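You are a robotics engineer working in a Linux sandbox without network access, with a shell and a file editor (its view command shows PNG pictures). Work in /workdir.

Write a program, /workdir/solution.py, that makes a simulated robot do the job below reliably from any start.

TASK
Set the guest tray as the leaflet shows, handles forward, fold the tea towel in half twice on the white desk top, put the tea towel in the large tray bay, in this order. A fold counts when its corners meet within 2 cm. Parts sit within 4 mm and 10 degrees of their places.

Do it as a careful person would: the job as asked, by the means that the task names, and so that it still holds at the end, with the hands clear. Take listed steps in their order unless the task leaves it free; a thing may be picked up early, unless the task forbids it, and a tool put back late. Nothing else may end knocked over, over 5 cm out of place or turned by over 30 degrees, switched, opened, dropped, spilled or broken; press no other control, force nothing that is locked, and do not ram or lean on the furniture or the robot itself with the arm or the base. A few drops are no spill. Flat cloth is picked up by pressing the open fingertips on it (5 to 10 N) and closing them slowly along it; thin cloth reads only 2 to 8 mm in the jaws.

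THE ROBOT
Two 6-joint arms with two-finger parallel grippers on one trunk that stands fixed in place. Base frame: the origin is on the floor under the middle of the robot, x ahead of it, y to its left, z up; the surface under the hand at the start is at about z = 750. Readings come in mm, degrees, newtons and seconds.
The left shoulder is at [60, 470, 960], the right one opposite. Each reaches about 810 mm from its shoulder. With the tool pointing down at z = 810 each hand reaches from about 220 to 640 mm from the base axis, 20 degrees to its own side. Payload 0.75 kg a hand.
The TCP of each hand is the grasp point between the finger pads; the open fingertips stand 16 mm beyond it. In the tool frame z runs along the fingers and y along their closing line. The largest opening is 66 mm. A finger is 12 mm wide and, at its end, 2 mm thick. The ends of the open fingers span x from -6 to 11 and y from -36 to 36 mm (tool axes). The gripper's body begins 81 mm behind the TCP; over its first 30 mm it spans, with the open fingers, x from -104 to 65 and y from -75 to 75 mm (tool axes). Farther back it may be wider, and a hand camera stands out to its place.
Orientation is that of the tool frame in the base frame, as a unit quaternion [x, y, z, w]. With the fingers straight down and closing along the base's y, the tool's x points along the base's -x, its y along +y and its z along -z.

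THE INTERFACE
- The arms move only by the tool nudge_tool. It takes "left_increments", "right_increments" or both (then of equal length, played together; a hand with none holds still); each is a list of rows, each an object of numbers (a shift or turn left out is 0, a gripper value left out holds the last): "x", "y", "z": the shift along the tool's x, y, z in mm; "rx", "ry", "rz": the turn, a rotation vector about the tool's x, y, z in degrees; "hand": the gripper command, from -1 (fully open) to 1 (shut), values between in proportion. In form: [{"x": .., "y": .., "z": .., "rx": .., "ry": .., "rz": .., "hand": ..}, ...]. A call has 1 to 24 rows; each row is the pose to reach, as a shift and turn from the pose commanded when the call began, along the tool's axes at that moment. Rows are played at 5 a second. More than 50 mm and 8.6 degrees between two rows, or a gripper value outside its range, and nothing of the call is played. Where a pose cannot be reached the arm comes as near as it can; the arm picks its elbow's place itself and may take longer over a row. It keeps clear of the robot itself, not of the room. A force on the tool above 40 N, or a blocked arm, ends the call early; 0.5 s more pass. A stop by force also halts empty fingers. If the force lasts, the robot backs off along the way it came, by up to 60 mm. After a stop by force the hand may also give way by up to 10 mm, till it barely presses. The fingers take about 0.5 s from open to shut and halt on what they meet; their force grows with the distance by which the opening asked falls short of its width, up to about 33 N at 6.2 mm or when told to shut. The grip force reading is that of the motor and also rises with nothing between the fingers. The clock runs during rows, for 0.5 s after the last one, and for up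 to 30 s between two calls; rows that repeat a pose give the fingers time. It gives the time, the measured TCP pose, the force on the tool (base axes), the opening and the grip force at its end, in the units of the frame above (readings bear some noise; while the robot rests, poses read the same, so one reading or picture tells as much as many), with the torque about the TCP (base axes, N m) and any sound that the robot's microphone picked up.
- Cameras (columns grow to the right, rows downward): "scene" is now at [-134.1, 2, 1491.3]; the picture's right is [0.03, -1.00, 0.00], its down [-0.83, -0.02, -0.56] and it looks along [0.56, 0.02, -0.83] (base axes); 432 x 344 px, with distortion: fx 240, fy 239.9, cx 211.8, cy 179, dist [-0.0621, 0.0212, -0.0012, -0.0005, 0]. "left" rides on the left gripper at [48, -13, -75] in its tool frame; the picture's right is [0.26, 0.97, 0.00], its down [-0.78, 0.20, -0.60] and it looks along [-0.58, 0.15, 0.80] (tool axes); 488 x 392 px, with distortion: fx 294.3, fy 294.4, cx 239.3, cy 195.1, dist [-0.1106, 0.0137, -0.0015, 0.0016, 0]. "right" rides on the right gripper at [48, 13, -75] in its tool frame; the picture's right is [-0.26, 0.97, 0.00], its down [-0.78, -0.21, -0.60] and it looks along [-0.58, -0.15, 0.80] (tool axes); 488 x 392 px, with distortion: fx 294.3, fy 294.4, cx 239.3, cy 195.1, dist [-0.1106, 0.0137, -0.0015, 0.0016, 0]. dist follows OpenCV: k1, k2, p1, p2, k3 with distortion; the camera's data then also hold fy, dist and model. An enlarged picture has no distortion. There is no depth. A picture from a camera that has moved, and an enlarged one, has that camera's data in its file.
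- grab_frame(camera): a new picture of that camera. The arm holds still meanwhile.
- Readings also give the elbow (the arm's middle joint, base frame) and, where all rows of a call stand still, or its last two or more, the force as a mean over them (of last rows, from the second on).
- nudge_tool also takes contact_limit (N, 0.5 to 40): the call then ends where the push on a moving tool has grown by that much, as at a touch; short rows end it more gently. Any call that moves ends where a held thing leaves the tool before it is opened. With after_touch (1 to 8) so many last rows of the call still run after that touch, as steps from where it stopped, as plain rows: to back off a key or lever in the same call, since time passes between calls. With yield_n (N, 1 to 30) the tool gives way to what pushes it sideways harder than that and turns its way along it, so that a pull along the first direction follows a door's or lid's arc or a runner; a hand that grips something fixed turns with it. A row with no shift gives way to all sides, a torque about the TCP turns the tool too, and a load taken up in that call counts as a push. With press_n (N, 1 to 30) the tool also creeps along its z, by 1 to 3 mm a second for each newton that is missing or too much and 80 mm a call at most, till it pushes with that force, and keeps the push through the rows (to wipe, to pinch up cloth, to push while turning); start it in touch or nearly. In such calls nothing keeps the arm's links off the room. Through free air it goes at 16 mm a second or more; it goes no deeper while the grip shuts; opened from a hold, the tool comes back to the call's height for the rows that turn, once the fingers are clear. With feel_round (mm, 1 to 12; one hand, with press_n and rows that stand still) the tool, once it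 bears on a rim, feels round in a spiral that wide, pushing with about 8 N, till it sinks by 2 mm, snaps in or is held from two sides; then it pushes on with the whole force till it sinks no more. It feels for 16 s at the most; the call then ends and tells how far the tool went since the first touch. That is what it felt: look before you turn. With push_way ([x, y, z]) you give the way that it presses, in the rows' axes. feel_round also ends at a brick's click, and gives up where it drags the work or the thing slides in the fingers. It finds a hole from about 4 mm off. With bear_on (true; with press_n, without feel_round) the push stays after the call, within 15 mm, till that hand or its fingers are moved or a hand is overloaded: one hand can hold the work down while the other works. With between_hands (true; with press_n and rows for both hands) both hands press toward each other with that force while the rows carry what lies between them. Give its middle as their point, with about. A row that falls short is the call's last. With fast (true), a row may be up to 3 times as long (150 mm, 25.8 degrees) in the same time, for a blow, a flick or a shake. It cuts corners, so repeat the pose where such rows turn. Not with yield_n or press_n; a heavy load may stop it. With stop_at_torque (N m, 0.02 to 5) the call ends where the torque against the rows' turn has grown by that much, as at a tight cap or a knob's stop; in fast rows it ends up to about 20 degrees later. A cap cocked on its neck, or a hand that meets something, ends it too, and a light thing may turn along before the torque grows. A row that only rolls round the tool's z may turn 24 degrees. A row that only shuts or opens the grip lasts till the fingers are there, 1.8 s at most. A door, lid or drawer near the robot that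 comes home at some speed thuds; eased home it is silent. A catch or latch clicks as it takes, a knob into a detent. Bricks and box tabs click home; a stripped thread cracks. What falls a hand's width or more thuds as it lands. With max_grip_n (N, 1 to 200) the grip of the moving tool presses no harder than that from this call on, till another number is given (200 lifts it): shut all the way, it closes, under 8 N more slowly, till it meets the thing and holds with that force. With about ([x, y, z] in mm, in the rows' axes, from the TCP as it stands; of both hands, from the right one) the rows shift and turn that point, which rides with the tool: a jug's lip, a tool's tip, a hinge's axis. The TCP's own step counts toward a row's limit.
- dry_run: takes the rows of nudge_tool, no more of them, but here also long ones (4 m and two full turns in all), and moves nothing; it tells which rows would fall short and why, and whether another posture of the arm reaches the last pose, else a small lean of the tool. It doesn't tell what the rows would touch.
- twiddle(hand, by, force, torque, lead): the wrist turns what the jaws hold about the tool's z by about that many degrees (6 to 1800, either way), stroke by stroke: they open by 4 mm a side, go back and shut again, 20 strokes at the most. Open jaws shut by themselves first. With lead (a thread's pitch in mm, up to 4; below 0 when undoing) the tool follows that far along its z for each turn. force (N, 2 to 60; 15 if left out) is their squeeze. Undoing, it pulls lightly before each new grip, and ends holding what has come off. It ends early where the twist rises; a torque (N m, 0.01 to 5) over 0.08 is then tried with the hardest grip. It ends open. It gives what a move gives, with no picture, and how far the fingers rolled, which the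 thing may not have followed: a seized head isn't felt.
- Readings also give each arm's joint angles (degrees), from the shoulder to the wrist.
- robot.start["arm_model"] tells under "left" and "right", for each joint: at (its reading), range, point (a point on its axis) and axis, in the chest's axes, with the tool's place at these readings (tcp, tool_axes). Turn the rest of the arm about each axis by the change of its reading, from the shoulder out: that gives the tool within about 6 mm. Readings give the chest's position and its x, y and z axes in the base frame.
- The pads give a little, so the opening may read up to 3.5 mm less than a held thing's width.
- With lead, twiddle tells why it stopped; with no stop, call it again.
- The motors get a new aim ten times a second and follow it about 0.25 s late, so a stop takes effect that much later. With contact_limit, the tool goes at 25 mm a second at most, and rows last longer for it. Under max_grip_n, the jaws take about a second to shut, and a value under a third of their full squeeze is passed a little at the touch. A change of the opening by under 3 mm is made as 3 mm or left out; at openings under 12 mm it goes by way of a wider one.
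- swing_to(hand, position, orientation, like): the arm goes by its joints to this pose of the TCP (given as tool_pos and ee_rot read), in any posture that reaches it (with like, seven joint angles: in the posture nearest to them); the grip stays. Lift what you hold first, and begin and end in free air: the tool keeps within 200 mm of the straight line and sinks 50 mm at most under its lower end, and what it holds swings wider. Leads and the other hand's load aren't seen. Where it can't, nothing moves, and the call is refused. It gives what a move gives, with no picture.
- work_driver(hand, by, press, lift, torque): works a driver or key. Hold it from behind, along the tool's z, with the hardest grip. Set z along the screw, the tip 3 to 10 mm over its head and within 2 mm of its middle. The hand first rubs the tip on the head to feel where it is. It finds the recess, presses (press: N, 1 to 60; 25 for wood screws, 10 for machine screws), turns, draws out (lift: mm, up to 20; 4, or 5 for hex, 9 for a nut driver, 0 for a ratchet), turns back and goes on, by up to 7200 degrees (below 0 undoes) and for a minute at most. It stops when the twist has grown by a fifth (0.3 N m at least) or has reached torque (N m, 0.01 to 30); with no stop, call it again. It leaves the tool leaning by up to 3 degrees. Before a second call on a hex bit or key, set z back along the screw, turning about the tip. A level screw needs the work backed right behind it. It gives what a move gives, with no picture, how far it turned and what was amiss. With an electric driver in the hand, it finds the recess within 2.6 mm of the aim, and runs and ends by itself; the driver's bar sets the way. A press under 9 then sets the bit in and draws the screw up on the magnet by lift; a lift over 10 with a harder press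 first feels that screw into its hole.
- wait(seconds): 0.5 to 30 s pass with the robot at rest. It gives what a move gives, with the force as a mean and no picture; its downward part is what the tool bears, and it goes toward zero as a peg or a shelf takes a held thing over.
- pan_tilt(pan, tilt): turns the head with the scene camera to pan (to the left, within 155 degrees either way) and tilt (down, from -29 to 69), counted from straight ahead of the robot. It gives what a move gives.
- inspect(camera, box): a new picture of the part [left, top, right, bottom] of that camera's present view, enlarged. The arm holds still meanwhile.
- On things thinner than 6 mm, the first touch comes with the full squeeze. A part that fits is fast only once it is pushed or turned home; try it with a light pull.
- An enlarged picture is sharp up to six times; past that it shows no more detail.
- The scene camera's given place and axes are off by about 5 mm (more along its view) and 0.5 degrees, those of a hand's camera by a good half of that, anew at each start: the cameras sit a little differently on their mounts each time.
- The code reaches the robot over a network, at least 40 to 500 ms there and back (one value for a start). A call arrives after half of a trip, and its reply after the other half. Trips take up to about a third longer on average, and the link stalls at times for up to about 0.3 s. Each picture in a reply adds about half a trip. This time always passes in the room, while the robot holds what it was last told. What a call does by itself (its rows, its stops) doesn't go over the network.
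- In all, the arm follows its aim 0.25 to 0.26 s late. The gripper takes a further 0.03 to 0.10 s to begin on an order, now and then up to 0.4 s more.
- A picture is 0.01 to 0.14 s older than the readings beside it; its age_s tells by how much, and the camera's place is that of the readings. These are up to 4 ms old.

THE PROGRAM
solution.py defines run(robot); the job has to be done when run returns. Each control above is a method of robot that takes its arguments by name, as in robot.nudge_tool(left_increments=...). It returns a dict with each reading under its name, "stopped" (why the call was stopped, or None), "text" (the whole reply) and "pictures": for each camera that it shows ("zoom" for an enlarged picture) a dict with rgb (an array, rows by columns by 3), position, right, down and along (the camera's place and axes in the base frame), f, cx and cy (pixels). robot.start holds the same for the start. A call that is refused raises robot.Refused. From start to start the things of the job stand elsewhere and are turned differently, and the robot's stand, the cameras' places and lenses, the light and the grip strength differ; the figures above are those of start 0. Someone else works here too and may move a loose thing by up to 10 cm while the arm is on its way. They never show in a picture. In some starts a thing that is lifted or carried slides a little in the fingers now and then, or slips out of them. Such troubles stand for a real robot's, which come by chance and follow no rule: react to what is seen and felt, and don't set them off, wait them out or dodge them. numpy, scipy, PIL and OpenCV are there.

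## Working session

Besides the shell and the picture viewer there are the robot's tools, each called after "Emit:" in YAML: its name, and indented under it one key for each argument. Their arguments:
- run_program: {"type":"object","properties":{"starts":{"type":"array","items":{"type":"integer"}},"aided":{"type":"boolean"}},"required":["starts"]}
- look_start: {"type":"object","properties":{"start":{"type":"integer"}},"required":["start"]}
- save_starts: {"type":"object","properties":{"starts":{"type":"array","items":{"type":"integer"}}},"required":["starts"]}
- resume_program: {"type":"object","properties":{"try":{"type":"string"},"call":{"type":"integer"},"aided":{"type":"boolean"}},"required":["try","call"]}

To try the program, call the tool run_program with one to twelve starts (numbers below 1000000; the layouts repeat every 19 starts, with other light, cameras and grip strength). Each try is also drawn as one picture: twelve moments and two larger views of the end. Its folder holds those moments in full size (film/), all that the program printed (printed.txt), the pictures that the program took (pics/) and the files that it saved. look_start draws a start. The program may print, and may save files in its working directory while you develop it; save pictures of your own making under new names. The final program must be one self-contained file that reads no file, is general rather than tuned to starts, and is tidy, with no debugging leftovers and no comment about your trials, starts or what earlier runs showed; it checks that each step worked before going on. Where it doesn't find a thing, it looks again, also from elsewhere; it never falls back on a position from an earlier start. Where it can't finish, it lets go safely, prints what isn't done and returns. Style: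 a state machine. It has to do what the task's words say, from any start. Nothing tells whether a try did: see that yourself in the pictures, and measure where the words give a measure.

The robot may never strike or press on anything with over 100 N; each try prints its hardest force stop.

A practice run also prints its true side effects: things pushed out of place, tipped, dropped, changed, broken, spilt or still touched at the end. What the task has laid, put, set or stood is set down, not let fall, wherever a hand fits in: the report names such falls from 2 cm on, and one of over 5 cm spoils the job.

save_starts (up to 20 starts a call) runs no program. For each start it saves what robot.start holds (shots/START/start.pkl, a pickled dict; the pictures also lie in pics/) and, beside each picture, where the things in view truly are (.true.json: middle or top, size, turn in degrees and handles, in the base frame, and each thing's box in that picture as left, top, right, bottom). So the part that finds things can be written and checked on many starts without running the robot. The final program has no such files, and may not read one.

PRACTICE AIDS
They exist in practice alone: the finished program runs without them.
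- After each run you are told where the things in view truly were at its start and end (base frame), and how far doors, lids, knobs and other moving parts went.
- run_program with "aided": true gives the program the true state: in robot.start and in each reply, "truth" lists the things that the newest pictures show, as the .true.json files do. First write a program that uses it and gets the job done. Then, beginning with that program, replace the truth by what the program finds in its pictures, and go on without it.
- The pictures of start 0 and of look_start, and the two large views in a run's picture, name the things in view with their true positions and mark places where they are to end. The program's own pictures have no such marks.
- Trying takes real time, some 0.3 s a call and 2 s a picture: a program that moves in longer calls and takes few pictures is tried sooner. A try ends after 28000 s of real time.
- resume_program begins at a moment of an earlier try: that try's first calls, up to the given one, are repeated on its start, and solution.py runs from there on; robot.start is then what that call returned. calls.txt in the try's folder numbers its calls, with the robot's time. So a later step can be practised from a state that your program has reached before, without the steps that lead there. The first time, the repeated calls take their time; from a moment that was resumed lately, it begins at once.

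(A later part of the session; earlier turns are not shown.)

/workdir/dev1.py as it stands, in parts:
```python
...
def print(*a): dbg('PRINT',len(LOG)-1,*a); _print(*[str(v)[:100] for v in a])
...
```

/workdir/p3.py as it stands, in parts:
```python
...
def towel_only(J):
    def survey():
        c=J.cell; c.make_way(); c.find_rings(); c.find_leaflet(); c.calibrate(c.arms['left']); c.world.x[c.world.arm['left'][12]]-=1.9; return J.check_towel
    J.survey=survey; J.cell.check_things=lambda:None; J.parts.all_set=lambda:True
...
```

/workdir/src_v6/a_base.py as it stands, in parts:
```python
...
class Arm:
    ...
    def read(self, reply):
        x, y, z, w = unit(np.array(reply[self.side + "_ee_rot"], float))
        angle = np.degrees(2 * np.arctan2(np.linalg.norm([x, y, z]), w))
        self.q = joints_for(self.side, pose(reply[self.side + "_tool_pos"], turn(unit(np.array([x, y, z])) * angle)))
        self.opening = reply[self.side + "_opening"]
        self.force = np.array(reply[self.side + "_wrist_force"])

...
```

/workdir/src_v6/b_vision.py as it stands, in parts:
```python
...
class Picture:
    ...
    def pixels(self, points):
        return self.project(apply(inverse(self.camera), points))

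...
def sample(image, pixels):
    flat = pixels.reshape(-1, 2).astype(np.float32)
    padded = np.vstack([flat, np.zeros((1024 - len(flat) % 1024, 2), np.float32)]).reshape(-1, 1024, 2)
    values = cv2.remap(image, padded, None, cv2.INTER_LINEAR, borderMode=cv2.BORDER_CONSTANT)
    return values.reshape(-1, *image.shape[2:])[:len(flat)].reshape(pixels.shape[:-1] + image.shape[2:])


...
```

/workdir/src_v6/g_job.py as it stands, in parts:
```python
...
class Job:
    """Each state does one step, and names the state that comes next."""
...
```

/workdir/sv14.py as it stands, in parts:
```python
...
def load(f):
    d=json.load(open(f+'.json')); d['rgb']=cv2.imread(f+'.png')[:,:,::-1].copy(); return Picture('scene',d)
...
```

Emit:
run_program:
  starts: [1019,1020,1021,1022,1023,1024,1025,1026,1027,1028,1029,1030]

```text
start 1019: the program ran to its end; ended at 840 s after 394 calls; force stops 0; side effects: none; picture: runs/051_start1019/film.png
truly, at the start (base frame, mm): guest tray middle [403.0, 24.0, 760.0], turned -91.0 degrees; red cup holder middle [435.0, -192.0, 776.0], turned -179.0 degrees; small white cup middle [292.0, -403.0, 780.0], turned 45.0 degrees; yellow cup holder middle [271.0, -194.0, 776.0], turned -179.0 degrees; small white cup middle [394.0, -293.0, 786.0], turned -80.0 degrees; green cup holder middle [517.0, -191.0, 776.0], turned -179.0 degrees; small white cup middle [459.0, -427.0, 780.0], turned -161.0 degrees; blue cup holder middle [353.0, -193.0, 776.0], turned -179.0 degrees; small white cup middle [497.0, -279.0, 786.0], turned 87.0 degrees; tea towel middle [527.0, 429.0, 751.0], its own corners [[290.0, 517.0, 752.0], [364.0, 232.0, 751.0], [767.0, 341.0, 754.0], [686.0, 628.0, 752.0]], 99% lying open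; white desk top top [507.0, 34.0, 750.0], turned -90.0 degrees; large tray bay top [349.0, 24.0, 755.0], turned -91.0 degrees; cup board middle [392.0, -247.0, 753.0], turned -89.0 degrees; tray leaflet middle [705.0, -74.0, 883.0], turned -92.0 degrees
truly, at the end (base frame, mm): guest tray middle [403.0, 24.0, 760.0], turned -91.0 degrees; red cup holder middle [510.0, 126.0, 775.0], turned -92.0 degrees; small white cup middle [516.0, -81.0, 789.0], turned -35.0 degrees; yellow cup holder middle [508.0, 56.0, 775.0], turned -92.0 degrees; small white cup middle [518.0, 55.0, 789.0], turned 20.0 degrees; green cup holder middle [508.0, -12.0, 775.0], turned -95.0 degrees; small white cup middle [518.0, -14.0, 789.0], turned -29.0 degrees; blue cup holder middle [506.0, -81.0, 775.0], turned -91.0 degrees; small white cup middle [521.0, 126.0, 789.0], turned 171.0 degrees; tea towel middle [351.0, 21.0, 759.0], its own corners [[278.0, 121.0, 768.0], [288.0, 118.0, 759.0], [282.0, 121.0, 757.0], [283.0, 120.0, 756.0]], 25% lying open; white desk top top [507.0, 34.0, 750.0], turned -90.0 degrees; large tray bay top [349.0, 24.0, 755.0], turned -91.0 degrees; cup board middle [392.0, -247.0, 753.0], turned -89.0 degrees
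All done.

start 1020: the program ran to its end; ended at 827 s after 420 calls; force stops 0; side effects: none; picture: runs/051_start1020/film.png
truly, at the start (base frame, mm): guest tray middle [413.0, 27.0, 760.0], turned -92.0 degrees; red cup holder middle [458.0, -195.0, 776.0], turned 180.0 degrees; small white cup middle [294.0, -300.0, 786.0], turned -90.0 degrees; yellow cup holder middle [294.0, -195.0, 776.0], turned 180.0 degrees; small white cup middle [324.0, -408.0, 780.0], turned -148.0 degrees; green cup holder middle [540.0, -195.0, 776.0], turned 180.0 degrees; small white cup middle [458.0, -300.0, 786.0], turned -90.0 degrees; blue cup holder middle [376.0, -195.0, 776.0], turned 180.0 degrees; small white cup middle [636.0, -386.0, 780.0], turned -70.0 degrees; tea towel middle [498.0, 432.0, 751.0], its own corners [[302.0, 592.0, 752.0], [281.0, 298.0, 751.0], [697.0, 271.0, 754.0], [713.0, 568.0, 752.0]], 99% lying open; white desk top top [507.0, 34.0, 750.0], turned -90.0 degrees; large tray bay top [359.0, 29.0, 755.0], turned -92.0 degrees; cup board middle [414.0, -250.0, 753.0], turned -90.0 degrees; tray leaflet middle [699.0, -60.0, 883.0], turned -90.0 degrees
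truly, at the end (base frame, mm): guest tray middle [413.0, 27.0, 760.0], turned -92.0 degrees; red cup holder middle [522.0, 127.0, 775.0], turned -94.0 degrees; small white cup middle [529.0, 57.0, 789.0], turned 42.0 degrees; yellow cup holder middle [519.0, 58.0, 775.0], turned -94.0 degrees; small white cup middle [523.0, -80.0, 789.0], turned 132.0 degrees; green cup holder middle [516.0, -12.0, 775.0], turned -92.0 degrees; small white cup middle [533.0, 126.0, 789.0], turned -139.0 degrees; blue cup holder middle [513.0, -80.0, 775.0], turned -92.0 degrees; small white cup middle [527.0, -13.0, 789.0], turned -61.0 degrees; tea towel middle [360.0, 25.0, 760.0], its own corners [[283.0, 124.0, 771.0], [295.0, 127.0, 756.0], [290.0, 116.0, 758.0], [293.0, 125.0, 756.0]], 25% lying open; white desk top top [507.0, 34.0, 750.0], turned -90.0 degrees; large tray bay top [359.0, 29.0, 755.0], turned -92.0 degrees; cup board middle [414.0, -250.0, 753.0], turned -90.0 degrees
All done.

start 1021: the program ran to its end; ended at 866 s after 436 calls; force stops 0; side effects: none; picture: runs/051_start1021/film.png
truly, at the start (base frame, mm): guest tray middle [405.0, 44.0, 760.0], turned -86.0 degrees; red cup holder middle [446.0, -180.0, 776.0], turned -177.0 degrees; small white cup middle [288.0, -294.0, 786.0], turned -87.0 degrees; yellow cup holder middle [343.0, -186.0, 776.0], turned -99.0 degrees; small white cup middle [455.0, -279.0, 786.0], turned 162.0 degrees; green cup holder middle [528.0, -176.0, 776.0], turned -177.0 degrees; small white cup middle [708.0, -313.0, 780.0], turned -93.0 degrees; blue cup holder middle [361.0, -444.0, 770.0], turned 46.0 degrees; small white cup middle [544.0, -401.0, 780.0], turned -147.0 degrees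; tea towel middle [484.0, 404.0, 751.0], its own corners [[312.0, 589.0, 752.0], [251.0, 301.0, 751.0], [659.0, 218.0, 754.0], [716.0, 510.0, 752.0]], 99% lying open; white desk top top [507.0, 34.0, 750.0], turned -90.0 degrees; large tray bay top [350.0, 40.0, 755.0], turned -86.0 degrees; cup board middle [405.0, -237.0, 753.0], turned -87.0 degrees; tray leaflet middle [704.0, -42.0, 883.0], turned -91.0 degrees
truly, at the end (base frame, mm): guest tray middle [405.0, 44.0, 760.0], turned -86.0 degrees; red cup holder middle [503.0, 154.0, 775.0], turned -87.0 degrees; small white cup middle [521.0, 18.0, 789.0], turned -167.0 degrees; yellow cup holder middle [507.0, 84.0, 775.0], turned -86.0 degrees; small white cup middle [513.0, 155.0, 789.0], turned -70.0 degrees; green cup holder middle [511.0, 17.0, 775.0], turned -87.0 degrees; small white cup middle [518.0, 85.0, 789.0], turned -23.0 degrees; blue cup holder middle [515.0, -53.0, 775.0], turned -87.0 degrees; small white cup middle [525.0, -53.0, 789.0], turned -48.0 degrees; tea towel middle [353.0, 40.0, 760.0], its own corners [[270.0, 131.0, 767.0], [278.0, 132.0, 756.0], [274.0, 129.0, 760.0], [272.0, 129.0, 756.0]], 25% lying open; white desk top top [507.0, 34.0, 750.0], turned -90.0 degrees; large tray bay top [350.0, 40.0, 755.0], turned -86.0 degrees; cup board middle [405.0, -237.0, 753.0], turned -87.0 degrees
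All done.

start 1022: the program ran to its end; ended at 910 s after 392 calls; force stops 0; side effects: none; picture: runs/051_start1022/film.png
truly, at the start (base frame, mm): guest tray middle [403.0, 18.0, 760.0], turned -89.0 degrees; red cup holder middle [458.0, -195.0, 776.0], turned -180.0 degrees; small white cup middle [485.0, -422.0, 780.0], turned -79.0 degrees; yellow cup holder middle [294.0, -195.0, 776.0], turned -180.0 degrees; small white cup middle [355.0, -329.0, 786.0], turned 89.0 degrees; green cup holder middle [540.0, -195.0, 776.0], turned -180.0 degrees; small white cup middle [458.0, -300.0, 786.0], turned -90.0 degrees; blue cup holder middle [376.0, -195.0, 776.0], turned -180.0 degrees; small white cup middle [540.0, -300.0, 786.0], turned -90.0 degrees; tea towel middle [546.0, 355.0, 751.0], its own corners [[322.0, 473.0, 752.0], [359.0, 180.0, 751.0], [772.0, 237.0, 754.0], [729.0, 532.0, 752.0]], 99% lying open; white desk top top [507.0, 35.0, 750.0], turned -90.0 degrees; large tray bay top [348.0, 17.0, 755.0], turned -89.0 degrees; cup board middle [414.0, -250.0, 753.0], turned -90.0 degrees; tray leaflet middle [703.0, -63.0, 883.0], turned -90.0 degrees
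truly, at the end (base frame, mm): guest tray middle [403.0, 18.0, 760.0], turned -89.0 degrees; red cup holder middle [505.0, 125.0, 775.0], turned -91.0 degrees; small white cup middle [520.0, -83.0, 789.0], turned -129.0 degrees; yellow cup holder middle [507.0, 55.0, 775.0], turned -90.0 degrees; small white cup middle [519.0, -14.0, 789.0], turned -141.0 degrees; green cup holder middle [508.0, -14.0, 775.0], turned -89.0 degrees; small white cup middle [517.0, 56.0, 789.0], turned -140.0 degrees; blue cup holder middle [509.0, -84.0, 775.0], turned -88.0 degrees; small white cup middle [516.0, 125.0, 789.0], turned -21.0 degrees; tea towel middle [348.0, 12.0, 760.0], its own corners [[273.0, 112.0, 767.0], [278.0, 117.0, 756.0], [274.0, 103.0, 758.0], [274.0, 104.0, 756.0]], 25% lying open; white desk top top [507.0, 35.0, 750.0], turned -90.0 degrees; large tray bay top [348.0, 17.0, 755.0], turned -89.0 degrees; cup board middle [414.0, -250.0, 753.0], turned -90.0 degrees
All done.

start 1023: the program ran to its end; ended at 853 s after 438 calls; force stops 0; side effects: none; picture: runs/051_start1023/film.png
truly, at the start (base frame, mm): guest tray middle [394.0, 37.0, 760.0], turned -90.0 degrees; red cup holder middle [450.0, -182.0, 776.0], turned -178.0 degrees; small white cup middle [364.0, -291.0, 786.0], turned 1.0 degrees; yellow cup holder middle [286.0, -187.0, 776.0], turned -178.0 degrees; small white cup middle [495.0, -402.0, 780.0], turned -77.0 degrees; green cup holder middle [532.0, -180.0, 776.0], turned -178.0 degrees; small white cup middle [453.0, -287.0, 786.0], turned -88.0 degrees; blue cup holder middle [368.0, -185.0, 776.0], turned -178.0 degrees; small white cup middle [546.0, -315.0, 786.0], turned 8.0 degrees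; tea towel middle [457.0, 408.0, 751.0], its own corners [[224.0, 506.0, 752.0], [286.0, 218.0, 751.0], [693.0, 310.0, 754.0], [625.0, 599.0, 752.0]], 99% lying open; white desk top top [507.0, 34.0, 750.0], turned -90.0 degrees; large tray bay top [339.0, 37.0, 755.0], turned -90.0 degrees; cup board middle [407.0, -238.0, 753.0], turned -88.0 degrees; tray leaflet middle [693.0, -42.0, 883.0], turned -88.0 degrees
truly, at the end (base frame, mm): guest tray middle [394.0, 37.0, 760.0], turned -90.0 degrees; red cup holder middle [498.0, 141.0, 775.0], turned -88.0 degrees; small white cup middle [509.0, 3.0, 789.0], turned 121.0 degrees; yellow cup holder middle [498.0, 73.0, 775.0], turned -89.0 degrees; small white cup middle [509.0, -66.0, 789.0], turned -128.0 degrees; green cup holder middle [498.0, 4.0, 775.0], turned -89.0 degrees; small white cup middle [509.0, 142.0, 789.0], turned -166.0 degrees; blue cup holder middle [499.0, -66.0, 775.0], turned -89.0 degrees; small white cup middle [509.0, 73.0, 789.0], turned 6.0 degrees; tea towel middle [403.0, 483.0, 752.0], its own corners [[201.0, 520.0, 732.0], [197.0, 516.0, 750.0], [594.0, 577.0, 762.0], [599.0, 583.0, 751.0]], 50% lying open; white desk top top [507.0, 34.0, 750.0], turned -90.0 degrees; large tray bay top [339.0, 37.0, 755.0], turned -90.0 degrees; cup board middle [407.0, -238.0, 753.0], turned -88.0 degrees
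fold_across: the fingers did not get both plies
fold_across: the fingers did not get both plies
fold_across: the fingers did not get both plies
fold_across: the fingers did not get both plies
fold_across: the second fold did not work
Not done: folding the towel, putting the towel in the large bay

start 1024: the program ran to its end; ended at 898 s after 435 calls; force stops 0; side effects: none; picture: runs/051_start1024/film.png
truly, at the start (base frame, mm): guest tray middle [405.0, 37.0, 760.0], turned -94.0 degrees; red cup holder middle [441.0, -184.0, 776.0], turned -178.0 degrees; small white cup middle [385.0, -290.0, 786.0], turned -7.0 degrees; yellow cup holder middle [277.0, -191.0, 776.0], turned -178.0 degrees; small white cup middle [396.0, -394.0, 780.0], turned -8.0 degrees; green cup holder middle [523.0, -180.0, 776.0], turned -178.0 degrees; small white cup middle [481.0, -280.0, 786.0], turned -4.0 degrees; blue cup holder middle [359.0, -188.0, 776.0], turned -178.0 degrees; small white cup middle [672.0, -338.0, 780.0], turned -37.0 degrees; tea towel middle [497.0, 448.0, 751.0], its own corners [[296.0, 602.0, 752.0], [284.0, 307.0, 751.0], [701.0, 294.0, 754.0], [708.0, 591.0, 752.0]], 99% lying open; white desk top top [507.0, 34.0, 750.0], turned -90.0 degrees; large tray bay top [350.0, 41.0, 755.0], turned -94.0 degrees; cup board middle [399.0, -241.0, 753.0], turned -88.0 degrees; tray leaflet middle [696.0, -52.0, 883.0], turned -89.0 degrees
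truly, at the end (base frame, mm): guest tray middle [405.0, 37.0, 760.0], turned -94.0 degrees; red cup holder middle [516.0, 134.0, 775.0], turned -95.0 degrees; small white cup middle [522.0, 66.0, 789.0], turned 135.0 degrees; yellow cup holder middle [511.0, 66.0, 775.0], turned -92.0 degrees; small white cup middle [512.0, -73.0, 789.0], turned 133.0 degrees; green cup holder middle [506.0, -5.0, 775.0], turned -92.0 degrees; small white cup middle [527.0, 134.0, 789.0], turned 41.0 degrees; blue cup holder middle [502.0, -73.0, 775.0], turned -93.0 degrees; small white cup middle [517.0, -5.0, 789.0], turned -17.0 degrees; tea towel middle [352.0, 43.0, 760.0], its own corners [[281.0, 142.0, 770.0], [289.0, 144.0, 759.0], [287.0, 141.0, 762.0], [287.0, 143.0, 756.0]], 25% lying open; white desk top top [507.0, 34.0, 750.0], turned -90.0 degrees; large tray bay top [350.0, 41.0, 755.0], turned -94.0 degrees; cup board middle [399.0, -241.0, 753.0], turned -88.0 degrees
set_cup: the white cup is not where it was
All done.

start 1025: the program ran to its end; ended at 850 s after 425 calls; force stops 0; side effects: none; picture: runs/051_start1025/film.png
truly, at the start (base frame, mm): guest tray middle [406.0, 33.0, 760.0], turned -89.0 degrees; red cup holder middle [474.0, -191.0, 776.0], turned -31.0 degrees; small white cup middle [341.0, -314.0, 786.0], turned 82.0 degrees; yellow cup holder middle [294.0, -195.0, 776.0], turned 180.0 degrees; small white cup middle [402.0, -420.0, 780.0], turned -105.0 degrees; green cup holder middle [505.0, -434.0, 770.0], turned 142.0 degrees; small white cup middle [458.0, -300.0, 786.0], turned -90.0 degrees; blue cup holder middle [376.0, -195.0, 776.0], turned 180.0 degrees; small white cup middle [540.0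, -300.0, 786.0], turned -90.0 degrees; tea towel middle [474.0, 395.0, 751.0], its own corners [[294.0, 572.0, 752.0], [245.0, 281.0, 751.0], [657.0, 217.0, 754.0], [701.0, 511.0, 752.0]], 99% lying open; white desk top top [507.0, 34.0, 750.0], turned -90.0 degrees; large tray bay top [352.0, 32.0, 755.0], turned -89.0 degrees; tray leaflet middle [691.0, -55.0, 883.0], turned -90.0 degrees; cup board middle [414.0, -250.0, 753.0], turned -90.0 degrees
truly, at the end (base frame, mm): guest tray middle [406.0, 33.0, 760.0], turned -89.0 degrees; red cup holder middle [510.0, 138.0, 775.0], turned -90.0 degrees; small white cup middle [521.0, -1.0, 789.0], turned -167.0 degrees; yellow cup holder middle [511.0, 69.0, 775.0], turned -90.0 degrees; small white cup middle [522.0, -70.0, 789.0], turned -174.0 degrees; green cup holder middle [510.0, 0.0, 775.0], turned -90.0 degrees; small white cup middle [522.0, 69.0, 789.0], turned -11.0 degrees; blue cup holder middle [511.0, -70.0, 775.0], turned -90.0 degrees; small white cup middle [521.0, 138.0, 789.0], turned -29.0 degrees; tea towel middle [352.0, 26.0, 760.0], its own corners [[275.0, 123.0, 771.0], [286.0, 130.0, 756.0], [279.0, 116.0, 758.0], [281.0, 124.0, 756.0]], 25% lying open; white desk top top [507.0, 34.0, 750.0], turned -90.0 degrees; large tray bay top [352.0, 32.0, 755.0], turned -89.0 degrees; cup board middle [414.0, -250.0, 753.0], turned -90.0 degrees
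All done.

start 1026: the program ran to its end; ended at 861 s after 438 calls; force stops 0; side effects: none; picture: runs/051_start1026/film.png
truly, at the start (base frame, mm): guest tray middle [401.0, 32.0, 760.0], turned -90.0 degrees; red cup holder middle [458.0, -195.0, 776.0], turned 180.0 degrees; small white cup middle [353.0, -282.0, 786.0], turned -87.0 degrees; yellow cup holder middle [294.0, -195.0, 776.0], turned 180.0 degrees; small white cup middle [441.0, -297.0, 786.0], turned -117.0 degrees; green cup holder middle [547.0, -173.0, 776.0], turned 88.0 degrees; small white cup middle [395.0, -429.0, 780.0], turned -55.0 degrees; blue cup holder middle [376.0, -195.0, 776.0], turned 180.0 degrees; small white cup middle [555.0, -249.0, 786.0], turned -85.0 degrees; tea towel middle [478.0, 403.0, 751.0], its own corners [[233.0, 465.0, 752.0], [337.0, 190.0, 751.0], [725.0, 341.0, 754.0], [615.0, 617.0, 752.0]], 99% lying open; white desk top top [507.0, 34.0, 750.0], turned -90.0 degrees; large tray bay top [346.0, 31.0, 755.0], turned -90.0 degrees; cup board middle [414.0, -250.0, 753.0], turned -90.0 degrees; tray leaflet middle [699.0, -60.0, 883.0], turned -90.0 degrees
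truly, at the end (base frame, mm): guest tray middle [401.0, 32.0, 760.0], turned -90.0 degrees; red cup holder middle [505.0, 136.0, 775.0], turned -91.0 degrees; small white cup middle [516.0, -3.0, 789.0], turned 35.0 degrees; yellow cup holder middle [505.0, 67.0, 775.0], turned -91.0 degrees; small white cup middle [516.0, 67.0, 789.0], turned 152.0 degrees; green cup holder middle [505.0, -3.0, 775.0], turned -90.0 degrees; small white cup middle [516.0, -71.0, 789.0], turned -135.0 degrees; blue cup holder middle [505.0, -72.0, 775.0], turned -88.0 degrees; small white cup middle [516.0, 136.0, 789.0], turned -61.0 degrees; tea towel middle [346.0, 28.0, 760.0], its own corners [[270.0, 123.0, 769.0], [277.0, 126.0, 756.0], [273.0, 123.0, 757.0], [273.0, 123.0, 756.0]], 25% lying open; white desk top top [507.0, 34.0, 750.0], turned -90.0 degrees; large tray bay top [346.0, 31.0, 755.0], turned -90.0 degrees; cup board middle [414.0, -250.0, 753.0], turned -90.0 degrees
All done.

start 1027: the program ran to its end; ended at 881 s after 420 calls; force stops 0; side effects: none; picture: runs/051_start1027/film.png
truly, at the start (base frame, mm): guest tray middle [415.0, 36.0, 760.0], turned -87.0 degrees; red cup holder middle [460.0, -414.0, 770.0], turned 89.0 degrees; small white cup middle [322.0, -282.0, 786.0], turned -82.0 degrees; yellow cup holder middle [599.0, -399.0, 770.0], turned -87.0 degrees; small white cup middle [362.0, -413.0, 780.0], turned -138.0 degrees; green cup holder middle [540.0, -195.0, 776.0], turned -180.0 degrees; small white cup middle [484.0, -293.0, 786.0], turned 28.0 degrees; blue cup holder middle [376.0, -195.0, 776.0], turned -180.0 degrees; small white cup middle [460.0, -173.0, 786.0], turned 16.0 degrees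; tea towel middle [515.0, 358.0, 751.0], its own corners [[315.0, 513.0, 752.0], [301.0, 219.0, 751.0], [718.0, 202.0, 754.0], [727.0, 500.0, 752.0]], 99% lying open; white desk top top [507.0, 35.0, 750.0], turned -90.0 degrees; large tray bay top [361.0, 33.0, 755.0], turned -87.0 degrees; cup board middle [414.0, -250.0, 753.0], turned -90.0 degrees; tray leaflet middle [702.0, -59.0, 883.0], turned -88.0 degrees
truly, at the end (base frame, mm): guest tray middle [415.0, 36.0, 760.0], turned -87.0 degrees; red cup holder middle [514.0, 145.0, 775.0], turned -87.0 degrees; small white cup middle [533.0, 8.0, 789.0], turned 19.0 degrees; yellow cup holder middle [517.0, 76.0, 775.0], turned -87.0 degrees; small white cup middle [536.0, -61.0, 789.0], turned 1.0 degrees; green cup holder middle [523.0, 8.0, 775.0], turned -86.0 degrees; small white cup middle [528.0, 77.0, 789.0], turned 17.0 degrees; blue cup holder middle [526.0, -62.0, 775.0], turned -87.0 degrees; small white cup middle [524.0, 145.0, 789.0], turned 15.0 degrees; tea towel middle [364.0, 32.0, 760.0], its own corners [[281.0, 122.0, 769.0], [291.0, 125.0, 757.0], [285.0, 122.0, 758.0], [284.0, 122.0, 756.0]], 25% lying open; white desk top top [507.0, 35.0, 750.0], turned -90.0 degrees; large tray bay top [361.0, 33.0, 755.0], turned -87.0 degrees; cup board middle [414.0, -250.0, 753.0], turned -90.0 degrees
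All done.

start 1028: the program ran to its end; ended at 901 s after 388 calls; force stops 0; side effects: none; picture: runs/051_start1028/film.png
truly, at the start (base frame, mm): guest tray middle [408.0, 26.0, 760.0], turned -93.0 degrees; red cup holder middle [467.0, -189.0, 776.0], turned -179.0 degrees; small white cup middle [305.0, -298.0, 786.0], turned -89.0 degrees; yellow cup holder middle [303.0, -193.0, 776.0], turned -179.0 degrees; small white cup middle [296.0, -388.0, 780.0], turned -143.0 degrees; green cup holder middle [467.0, -397.0, 770.0], turned -1.0 degrees; small white cup middle [583.0, -402.0, 780.0], turned 150.0 degrees; blue cup holder middle [385.0, -191.0, 776.0], turned -179.0 degrees; small white cup middle [386.0, -290.0, 786.0], turned -3.0 degrees; tea towel middle [519.0, 411.0, 751.0], its own corners [[313.0, 558.0, 752.0], [311.0, 263.0, 751.0], [728.0, 264.0, 754.0], [725.0, 561.0, 752.0]], 99% lying open; white desk top top [507.0, 34.0, 750.0], turned -90.0 degrees; large tray bay top [353.0, 29.0, 755.0], turned -93.0 degrees; cup board middle [424.0, -245.0, 753.0], turned -89.0 degrees; tray leaflet middle [699.0, -60.0, 883.0], turned -90.0 degrees
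truly, at the end (base frame, mm): guest tray middle [408.0, 26.0, 760.0], turned -93.0 degrees; red cup holder middle [518.0, 123.0, 775.0], turned -94.0 degrees; small white cup middle [525.0, 54.0, 789.0], turned -148.0 degrees; yellow cup holder middle [515.0, 54.0, 775.0], turned -94.0 degrees; small white cup middle [517.0, -84.0, 789.0], turned 127.0 degrees; green cup holder middle [510.0, -14.0, 775.0], turned -95.0 degrees; small white cup middle [521.0, -16.0, 789.0], turned 150.0 degrees; blue cup holder middle [506.0, -83.0, 775.0], turned -94.0 degrees; small white cup middle [528.0, 123.0, 789.0], turned -91.0 degrees; tea towel middle [354.0, 33.0, 760.0], its own corners [[284.0, 131.0, 767.0], [292.0, 129.0, 759.0], [291.0, 138.0, 761.0], [288.0, 137.0, 756.0]], 25% lying open; white desk top top [507.0, 34.0, 750.0], turned -90.0 degrees; large tray bay top [353.0, 29.0, 755.0], turned -93.0 degrees; cup board middle [424.0, -245.0, 753.0], turned -89.0 degrees
All done.

start 1029: the program ran to its end; ended at 777 s after 385 calls; force stops 0; side effects: none; picture: runs/051_start1029/film.png
truly, at the start (base frame, mm): guest tray middle [401.0, 16.0, 760.0], turned -89.0 degrees; red cup holder middle [472.0, -419.0, 770.0], turned -106.0 degrees; small white cup middle [294.0, -300.0, 786.0], turned -90.0 degrees; yellow cup holder middle [294.0, -195.0, 776.0], turned 180.0 degrees; small white cup middle [460.0, -302.0, 786.0], turned -69.0 degrees; green cup holder middle [478.0, -196.0, 776.0], turned 119.0 degrees; small white cup middle [674.0, -350.0, 780.0], turned 1.0 degrees; blue cup holder middle [376.0, -195.0, 776.0], turned 180.0 degrees; small white cup middle [540.0, -300.0, 786.0], turned -90.0 degrees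; tea towel middle [502.0, 405.0, 751.0], its own corners [[327.0, 587.0, 752.0], [270.0, 297.0, 751.0], [680.0, 222.0, 754.0], [732.0, 515.0, 752.0]], 99% lying open; white desk top top [507.0, 34.0, 750.0], turned -90.0 degrees; large tray bay top [346.0, 15.0, 755.0], turned -89.0 degrees; cup board middle [414.0, -250.0, 753.0], turned -90.0 degrees
truly, at the end (base frame, mm): guest tray middle [401.0, 16.0, 760.0], turned -89.0 degrees; red cup holder middle [503.0, 123.0, 775.0], turned -90.0 degrees; small white cup middle [517.0, -16.0, 789.0], turned 176.0 degrees; yellow cup holder middle [505.0, 52.0, 775.0], turned -90.0 degrees; small white cup middle [515.0, 53.0, 789.0], turned -102.0 degrees; green cup holder middle [506.0, -16.0, 775.0], turned -90.0 degrees; small white cup middle [518.0, -84.0, 789.0], turned 41.0 degrees; blue cup holder middle [508.0, -85.0, 775.0], turned -89.0 degrees; small white cup middle [514.0, 122.0, 789.0], turned -25.0 degrees; tea towel middle [347.0, 13.0, 760.0], its own corners [[267.0, 108.0, 768.0], [275.0, 108.0, 757.0], [276.0, 107.0, 760.0], [271.0, 107.0, 756.0]], 25% lying open; white desk top top [507.0, 34.0, 750.0], turned -90.0 degrees; large tray bay top [346.0, 15.0, 755.0], turned -89.0 degrees; cup board middle [414.0, -250.0, 753.0], turned -90.0 degrees
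All done.

start 1030: the program ran to its end; ended at 920 s after 434 calls; force stops 0; side effects: none; picture: runs/051_start1030/film.png
truly, at the start (base frame, mm): guest tray middle [408.0, 18.0, 760.0], turned -93.0 degrees; red cup holder middle [521.0, -428.0, 770.0], turned -84.0 degrees; small white cup middle [294.0, -300.0, 786.0], turned -90.0 degrees; yellow cup holder middle [350.0, -421.0, 770.0], turned 107.0 degrees; small white cup middle [386.0, -288.0, 786.0], turned -80.0 degrees; green cup holder middle [540.0, -195.0, 776.0], turned 180.0 degrees; small white cup middle [696.0, -331.0, 780.0], turned -74.0 degrees; blue cup holder middle [376.0, -195.0, 776.0], turned 180.0 degrees; small white cup middle [485.0, -294.0, 786.0], turned -11.0 degrees; tea towel middle [503.0, 400.0, 751.0], its own corners [[328.0, 583.0, 752.0], [271.0, 293.0, 751.0], [681.0, 216.0, 754.0], [733.0, 509.0, 752.0]], 99% lying open; white desk top top [507.0, 34.0, 750.0], turned -90.0 degrees; large tray bay top [354.0, 21.0, 755.0], turned -93.0 degrees; cup board middle [414.0, -250.0, 753.0], turned -90.0 degrees; tray leaflet middle [703.0, -58.0, 883.0], turned -89.0 degrees
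truly, at the end (base frame, mm): guest tray middle [408.0, 18.0, 760.0], turned -93.0 degrees; red cup holder middle [519.0, 116.0, 775.0], turned -94.0 degrees; small white cup middle [518.0, -91.0, 789.0], turned 174.0 degrees; yellow cup holder middle [515.0, 46.0, 775.0], turned -95.0 degrees; small white cup middle [526.0, 45.0, 789.0], turned -160.0 degrees; green cup holder middle [512.0, -23.0, 775.0], turned -92.0 degrees; small white cup middle [522.0, -23.0, 789.0], turned -65.0 degrees; blue cup holder middle [507.0, -91.0, 775.0], turned -93.0 degrees; small white cup middle [530.0, 115.0, 789.0], turned 62.0 degrees; tea towel middle [352.0, 25.0, 760.0], its own corners [[291.0, 123.0, 767.0], [287.0, 122.0, 758.0], [291.0, 129.0, 760.0], [280.0, 129.0, 756.0]], 24% lying open; white desk top top [507.0, 34.0, 750.0], turned -90.0 degrees; large tray bay top [354.0, 21.0, 755.0], turned -93.0 degrees; cup board middle [414.0, -250.0, 753.0], turned -90.0 degrees
set_holder: the green holder is not where it was
All done.
```

View /workdir/runs/051_start1023/film.png

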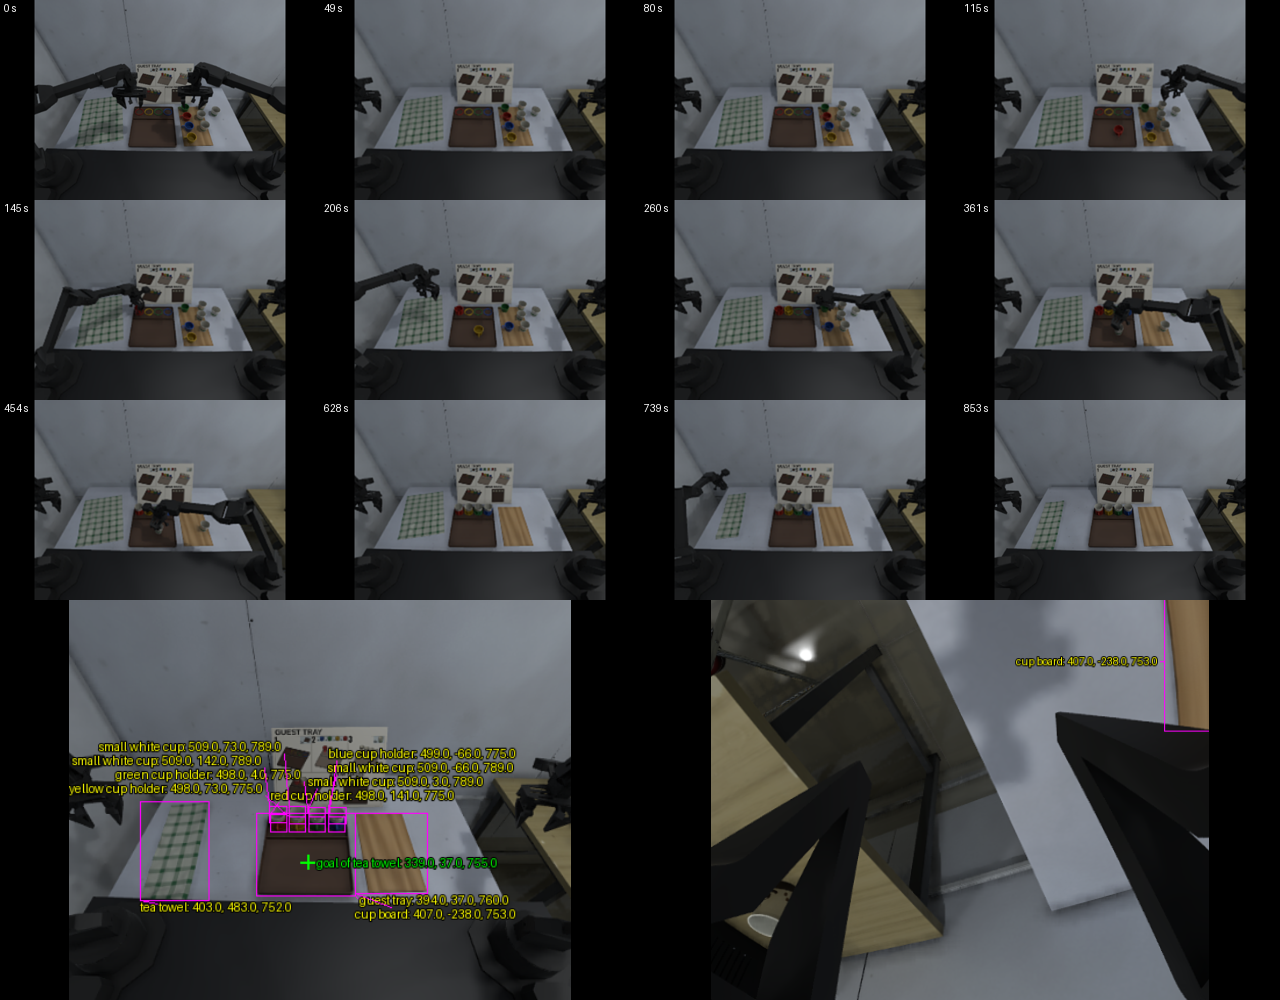

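```bash
cd /workdir && cat sv14.py; awk '{printf "%s:%s ", $1, substr($4,1,1)}' runs/051_start1023/calls.txt | cut -c1400- | fold -w 200; echo; ls runs/051_start1023/pics | grep png | tail -32 | tr '\n' ' '
```

```text
# sv14.py DIR:pic,pic ... plan views from saved pictures
import sys,json,os,cv2,numpy as np
exec(open('final_v1.py').read())
def load(f):
    d=json.load(open(f+'.json')); d['rgb']=cv2.imread(f+'.png')[:,:,::-1].copy(); return Picture('scene',d)
if __name__=='__main__':
  ims=[]; S=float(os.environ.get('S',.7)); R=int(os.environ.get('R',150))
  for a in sys.argv[1:]:
    d,cs=a.split(':')
    for i in cs.split(','):
      pic=load(f'runs/{d}/pics/{i}_zoom'); o=Sight(pic).outline(); m=(o.max(0)+o.min(0))/2
      s,t=np.meshgrid(np.arange(R,-R,-S),np.arange(R,-R,-S),indexing='ij'); pts=m+s[...,None]*[1,0,0]+t[...,None]*[0,1,0]; pts[...,2]=760
      rgb=sample(pic.rgb,pic.pixels(pts)); im=np.clip(rgb*150/np.median(rgb[rgb>0]),0,255).astype(np.uint8)[:,:,::-1].copy(); cv2.putText(im,f'{d[-4:]} {i}',(3,12),0,.4,(0,0,255),1); ims.append(im)
  n=4; ims+=[ims[0]*0]*(-len(ims)%n)
  cv2.imwrite('v/a.png',np.vstack([np.hstack(ims[k:k+n]) for k in range(0,len(ims),n)]))
52:n 253:n 254:n 255:g 256:n 257:n 258:g 259:n 260:n 261:n 262:n 263:n 264:n 265:n 266:g 267:n 268:g 269:n 270:n 271:n 272:n 273:n 274:n 275:n 276:n 277:n 278:g 279:n 280:n 281:n 282:g 283:n 284:n 285
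:g 286:n 287:n 288:n 289:n 290:g 291:n 292:n 293:g 294:n 295:n 296:n 297:n 298:n 299:n 300:n 301:n 302:n 303:g 304:n 305:g 306:n 307:n 308:g 309:n 310:n 311:n 312:n 313:g 314:n 315:g 316:n 317:n 318:n
 319:n 320:n 321:n 322:n 323:n 324:g 325:n 326:n 327:i 328:i 329:i 330:n 331:n 332:n 333:n 334:n 335:n 336:n 337:n 338:i 339:i 340:n 341:n 342:n 343:n 344:n 345:n 346:i 347:n 348:i 349:n 350:n 351:n 3
52:n 353:i 354:i 355:n 356:n 357:g 358:n 359:n 360:n 361:n 362:n 363:n 364:n 365:n 366:n 367:n 368:n 369:i 370:i 371:n 372:n 373:g 374:n 375:n 376:n 377:n 378:n 379:n 380:n 381:n 382:n 383:n 384:n 385
:n 386:i 387:i 388:n 389:n 390:n 391:n 392:n 393:n 394:n 395:n 396:n 397:n 398:n 399:i 400:i 401:n 402:n 403:n 404:n 405:n 406:n 407:n 408:n 409:n 410:n 411:n 412:i 413:i 414:n 415:n 416:n 417:n 418:n
 419:n 420:n 421:n 422:n 423:n 424:i 425:i 426:n 427:n 428:n 429:n 430:n 431:n 432:n 433:n 434:n 435:n 436:n 437:i 438:i 

327_right.png 333_right.png 336_right.png 347_right.png 349_right.png 352_right.png 357_right.png 359_right.png 369_right.png 372_zoom.png 373_zoom.png 374_zoom.png 384_zoom.png 385_zoom.png 392_zoom.png 394_zoom.png 399_zoom.png 400_zoom.png 404_left.png 416_zoom.png 417_zoom.png 421_left.png 435_zoom.png 436_zoom.png 448_zoom.png 449_zoom.png 462_zoom.png 463_zoom.png 475_zoom.png 476_zoom.png 488_zoom.png 489_zoom.png 
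```

```bash
cd /workdir && cat > sv15.py <<'E'
import sys
exec(open('sv14.py').read().split("if __name__")[0])
d=sys.argv[1]; ims=[]
for i in sys.argv[2].split(','):
    pic=load(f'runs/{d}/pics/{i}_zoom'); S=.9
    s,t=np.meshgrid(np.arange(760,170,-S),np.arange(660,380,-S),indexing='ij'); pts=np.dstack([s,t,0*s+755])
    rgb=sample(pic.rgb,pic.pixels(pts)); im=np.clip(rgb*150/np.median(rgb[rgb>0]),0,255).astype(np.uint8)[:,:,::-1].copy(); cv2.putText(im,i,(3,12),0,.4,(0,0,255),1); ims.append(im)
cv2.imwrite('v/a.png',np.hstack(ims))
E
python3 sv15.py 051_start1023 435,448,462,475,488
```

```text
(no output)
```

View /workdir/v/a.png

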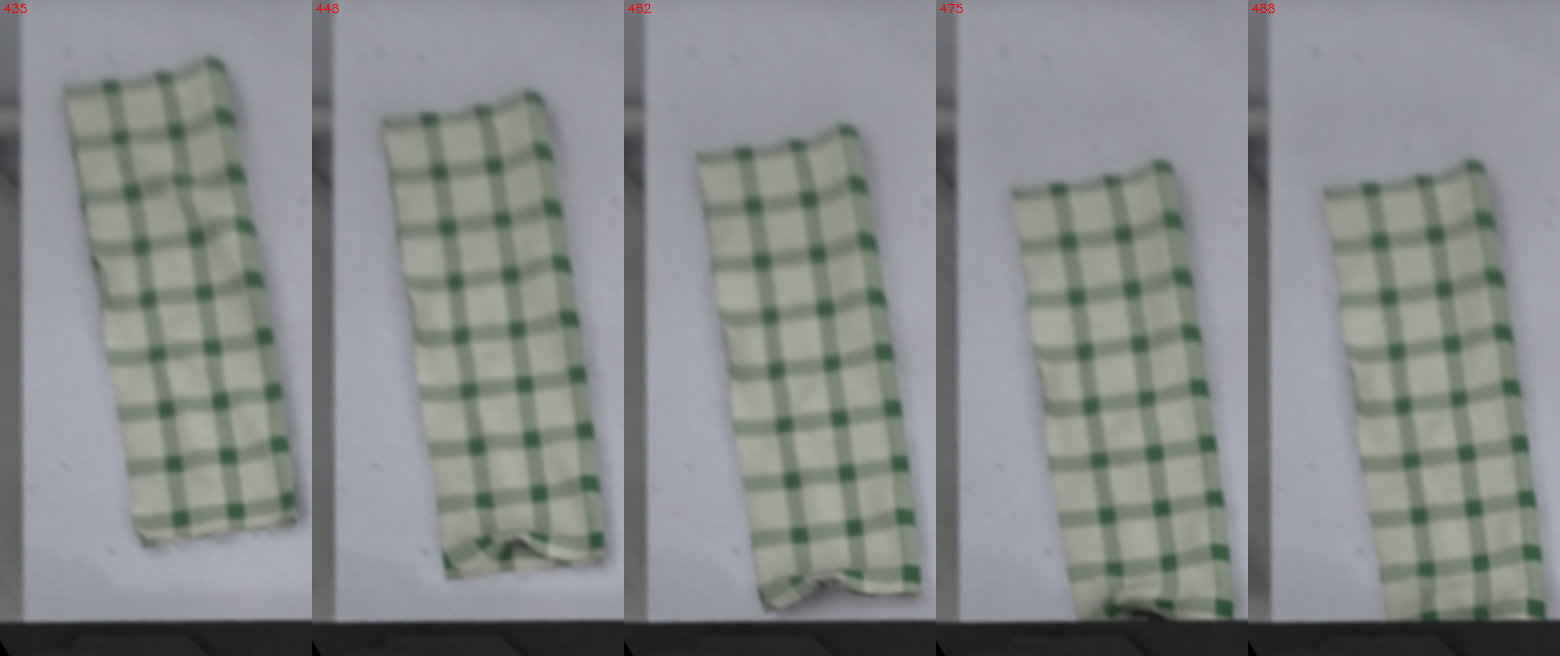

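```bash
cd /workdir && cat > fa.py <<'E'
import glob,re,sys
for f in sorted(glob.glob('runs/0[3-5]*_start*/dbg.txt')):
    if f<'runs/036': continue
    t=open(f).read(); out=[]
    for m in re.finditer(r'STEP fold_across (\d)(.*?)(?=SURVEY|\Z)',t,re.S):
        b=m.group(2); h=re.findall(r'hold \d+ \[.*?\] ([\d.]+)',b); p=re.findall(r'pressed \d+ (\[.*?\])',b)
        out.append((m.group(1),h[:2],'FAIL' if 'PRINT' in b else '',re.sub(r'\s+',' ',p[0]) if p else ''))
    if len(out)>1 or '-a' in sys.argv: print(f[5:-8],out)
E
python3 fa.py; python3 fa.py -a | wc -l
```

```text
038_start473 [('0', ['7.2', '6.2'], 'FAIL', '[-2.7 0.5 -2.8]'), ('1', ['4.2', '4.0'], '', '[-2.9 -0.4 -2.8]')]
043_start576 [('0', [], 'FAIL', '[-4.5 0.9 -3.7]'), ('1', ['2.8', '2.5'], 'FAIL', '[-4.9 1.1 -3.4]'), ('2', ['2.5'], 'FAIL', '[-6.1 -0.1 -3.2]'), ('3', ['4.0', '3.7'], '', '[-5.5 2. -3.1]')]
050_start635 [('0', ['7.6', '7.2'], 'FAIL', '[-6.3 -0.9 -4. ]'), ('1', ['6.1', '4.2'], '', '[-6.2 0.3 -2.2]')]
142
```

```bash
cd /workdir; grep -l "resume\|pickle.load" *.py | head -20; cat p5.py; sed -n 1,60p src/b_vision.py; cat runs/051_start1023/pics/385_zoom.json
```

```text
an1.py
an11.py
an12.py
an13.py
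an2.py
an24.py
an3.py
an37.py
an4.py
an5.py
an50.py
an53.py
an55.py
an6.py
an7.py
an9.py
ds2.py
hand.py
kin.py
m1.py
def truth_of(robot,world,thing,off=np.zeros(3)):
    best=None
    for t in robot.truth or []:
        if t['name']==('small white cup' if thing.kind=='cup' else f'{thing.colour} cup holder'):
            c=np.array(t['centre'],float); h=t['yaw']-90
            if thing.kind=='holder': c=c-10.5*heading(h)
            c[2]=t['foot_top_z'][0]
            d=np.linalg.norm(c-world.foot(thing))
            if best is None or d<best[0]: best=d,c,h,t['tilt']
    return 'none' if best is None else f'est-true {world.foot(thing)-best[1]} handle {wrap(thing.handle()-best[2]):.0f} tilt true {best[3]} est {world.x[thing.slots[3:]]} z {best[1][2]} votes {thing.handle_votes.max():.1f}'
spy(Arm,'settle',lambda s,r,*a,**k:dbg('    settle',len(LOG)-1,r,'F',s.force))
spy(Arm,'jaws',lambda s,r,*a,**k:dbg('    jaws',len(LOG)-1,a[-1],s.opening))
for n in ('plan_carry','plan_rise'): spy(Parts,n,lambda s,r,t,g:dbg(' plan',t,s.world.foot(t),round(t.handle()),'tilt',s.world.x[t.slots[3:]],'cost %.1f'%r[0],r[1].side,'lean %.0f'%np.degrees(-np.arcsin(r[2][2,0])),'turn %.0f'%bearing(-r[2][:3,0]),'to',r[3][:3,3],'%.0f'%bearing(r[3][:3,0]),'tipped %.0f'%np.degrees(-np.arcsin(r[3][2,0]))))
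spy(Parts,'look',lambda s,r,a,t,*_:dbg('  look',t,truth_of(s.cell.robot,s.world,t)))
spy(Parts,'look_in_hand',lambda s,r:dbg('  in hand rim',apply(r,UP*s.in_hand[1].height),'axis',np.degrees(r[:3,2]),'h',np.degrees(r[:3,0]),truth_of(s.cell.robot,s.world,s.in_hand[1])))
for n in 'survey check_tray stand_up set_holder set_cup look_elsewhere check_all'.split(): spy(Job,n,None,lambda s,n=n:dbg('STATE',n,len(LOG)-1,round(s.cell.robot.clock)))
def prepare(J): pass
def main(robot):
    J=Job(robot); prepare(J); J.run(); W=J.world; P=J.parts
    J.cell.make_way(); J.towel.look(box_corners((200,-200),(790,650)))
    for t in W.holders+W.cups: dbg('FIN',t,truth_of(robot,W,t))
    c,t=corners(robot); dbg('END',c.astype(int).tolist(),robot.clock); print('gap',round(max(np.linalg.norm((a-b)[:2]) for a in c for b in c)))


# ---------------------------------------------------------------- pictures

class Picture:
    """An image with its lens; `camera` is the best known pose of the camera that took it."""

    def __init__(self, name, data, arm=None):
        self.name = name
        self.rgb = cv2.GaussianBlur(data["rgb"].astype(np.float32), (0, 0), 0.7)
        self.light = cv2.GaussianBlur(self.rgb.mean(2), (0, 0), 4) + 15
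        self.clear = np.ones(self.light.shape, np.float32)
        u, _, v = np.linalg.svd(np.array([data["right"], data["down"], data["along"]], float).T)
        self.given = self.camera = pose(data["position"], u @ v)
        self.focal = np.array([data["f"], data.get("fy", data["f"])])
        self.centre = np.array([data["cx"], data["cy"]])
        self.distortion = np.array(data.get("dist", np.zeros(5)), float)
        if arm:
            self.q, self.opening = arm.q, arm.opening
            self.given = inverse(chain(name, arm.q)[0]) @ self.given

    def project(self, points):
        """Pixels of points that are given in the camera's frame."""
        depth = np.maximum(points[..., 2], 1.0)
        x, y = points[..., 0] / depth, points[..., 1] / depth
        r = np.minimum(x * x + y * y, 2.5)
        k1, k2, p1, p2, k3 = self.distortion
        gain = 1 + r * (k1 + r * (k2 + r * k3))
        bent = x * gain + 2 * p1 * x * y + p2 * (r + 2 * x * x), y * gain + p1 * (r + 2 * y * y) + 2 * p2 * x * y
        return np.stack(bent, -1) * self.focal + self.centre

    def pixels(self, points):
        return self.project(apply(inverse(self.camera), points))

    def shows(self, pixels):
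        return sample(self.clear, pixels) > 0.99

    def plan(self, z, low, high, step):
        """The picture laid on the level z: grid points, their colours, and which of them it shows."""
        x, y = np.meshgrid(*(np.arange(a, b, step) for a, b in zip(low[:2], high[:2])), indexing="ij")
        points = np.stack([x, y, np.full_like(x, z, float)], -1)
        pixels = self.pixels(points)
        return points, sample(self.rgb, pixels), self.shows(pixels)


def sample(image, pixels):
    flat = pixels.reshape(-1, 2).astype(np.float32)
    padded = np.vstack([flat, np.zeros((1024 - len(flat) % 1024, 2), np.float32)]).reshape(-1, 1024, 2)
    values = cv2.remap(image, padded, None, cv2.INTER_LINEAR, borderMode=cv2.BORDER_CONSTANT)
    return values.reshape(-1, *image.shape[2:])[:len(flat)].reshape(pixels.shape[:-1] + image.shape[2:])


def tint(rgb, colour):
    """How strongly pixels have one of the four colours: about 0 for none, 1 for fully."""
    r, g, b = np.moveaxis(rgb, -1, 0)
    excess = {"red": r - np.maximum(g, b) - abs(g - b), "yellow": np.minimum(r, g) - b - abs(r - g),
              "green": g - np.maximum(r, b), "blue": b - np.maximum(r, g)}[colour]
    return np.clip(excess / (r + g + b + 20) / 0.16 - 0.25, 0, 1)


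{"position": [-124.5, 1.6, 1504.3], "right": [0.0201, -0.9998, 0.0], "down": [-0.726, -0.0146, -0.6876], "along": [0.6874, 0.0138, -0.7261], "f": 689.1, "cx": 540.2, "cy": 101.9, "age_s": 0.029}
```

```bash
cd /workdir && grep -n "class World" -A48 src/b_vision.py | head -90; cat > pc.py <<'E'
def main(robot):
    J=Job(robot); towel_only(J); J.survey(); W=J.world
    pickle.dump(dict(start=robot.start,x=W.x,leaflet=J.cell.leaflet,wd={k:v for k,v in W.__dict__.items() if isinstance(v,np.ndarray)}),open('cal.pkl','wb'))
E
sh mk.sh p3.py pc.py
```

```text
194:class World:
195-    """One Kalman filter over the errors of arms and cameras and the places of all things."""
196-
197-    def __init__(self):
198-        self.spread = np.zeros(0)
199-        self.jitter = self.claim(JITTER_SPREAD)
200-        self.mount = {"scene": self.claim(SCENE_SPREAD), **{side: self.claim(MOUNT_SPREAD) for side in SIDES}}
201-        self.arm = {side: self.claim(ARM_SPREAD) for side in SIDES}
202-        self.rings, self.holders, self.cups = (
203-            [Thing(kind, colour if kind != "cup" else "white", self.claim([30] * 5)) for colour in COLOURS]
204-            for kind in ("ring", "holder", "cup"))
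205-        self.things = self.rings + self.holders + self.cups
206-        self.x, self.covariance = np.zeros(len(self.spread)), np.diag(self.spread ** 2)
207-
208-    def claim(self, spread):
209-        self.spread = np.r_[self.spread, spread]
210-        return np.arange(len(self.spread) - len(spread), len(self.spread))
211-
212-    def reset(self, slots, value, spread):
213-        self.x[slots] = value
214-        self.covariance[slots] = self.covariance[:, slots] = 0
215-        self.covariance[slots, slots] = np.square(spread)
216-
217-    def put(self, thing, foot, across, height, tilt=0.0, lean=(0, 0)):
218-        """Start a thing afresh at `foot`, doubting its place, height and tilt by so much."""
219-        self.reset(thing.slots, np.r_[foot, lean], [across, across, height, tilt + .02, tilt + .02])
220-        thing.found, thing.squash = True, np.zeros(3)
221-
222-    def expect(self, thing, stand, across, height, tilt):
223-        """Start a thing afresh where it should now be, its handle along the x of `stand`."""
224-        lean = np.degrees(np.arccos(min(stand[2, 2], 1))) * heading(bearing(stand[:3, 2]) + 90)
225-        self.put(thing, stand[:3, 3], across, height, tilt, lean[:2])
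226-        thing.handle_votes[:] = 3.0 * (np.arange(180) == round(bearing(stand[:3, 0]) / 2) % 180)
227-
228-    def loosen(self, thing, across, height, tilt):
229-        self.covariance[thing.slots, thing.slots] += np.square([across, across, height, tilt, tilt])
230-
231-    def jog(self, things, shift):
232-        """Allow that these things have slid together, by about `shift` mm."""
233-        ways = np.zeros((len(self.x), 3))
234-        for thing in things:
235-            middle = np.mean([self.foot(other) for other in things], 0)
236-            ways[thing.slots[:2]] = np.c_[np.eye(2), np.cross(UP, self.foot(thing) - middle)[:2] / 250]
237-        self.covariance += shift ** 2 * ways @ ways.T
238-
239-    def ring_of(self, holder):
240-        return self.rings[self.holders.index(holder)]
241-
242-    def cup_in(self, holder):
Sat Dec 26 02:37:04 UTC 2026
```

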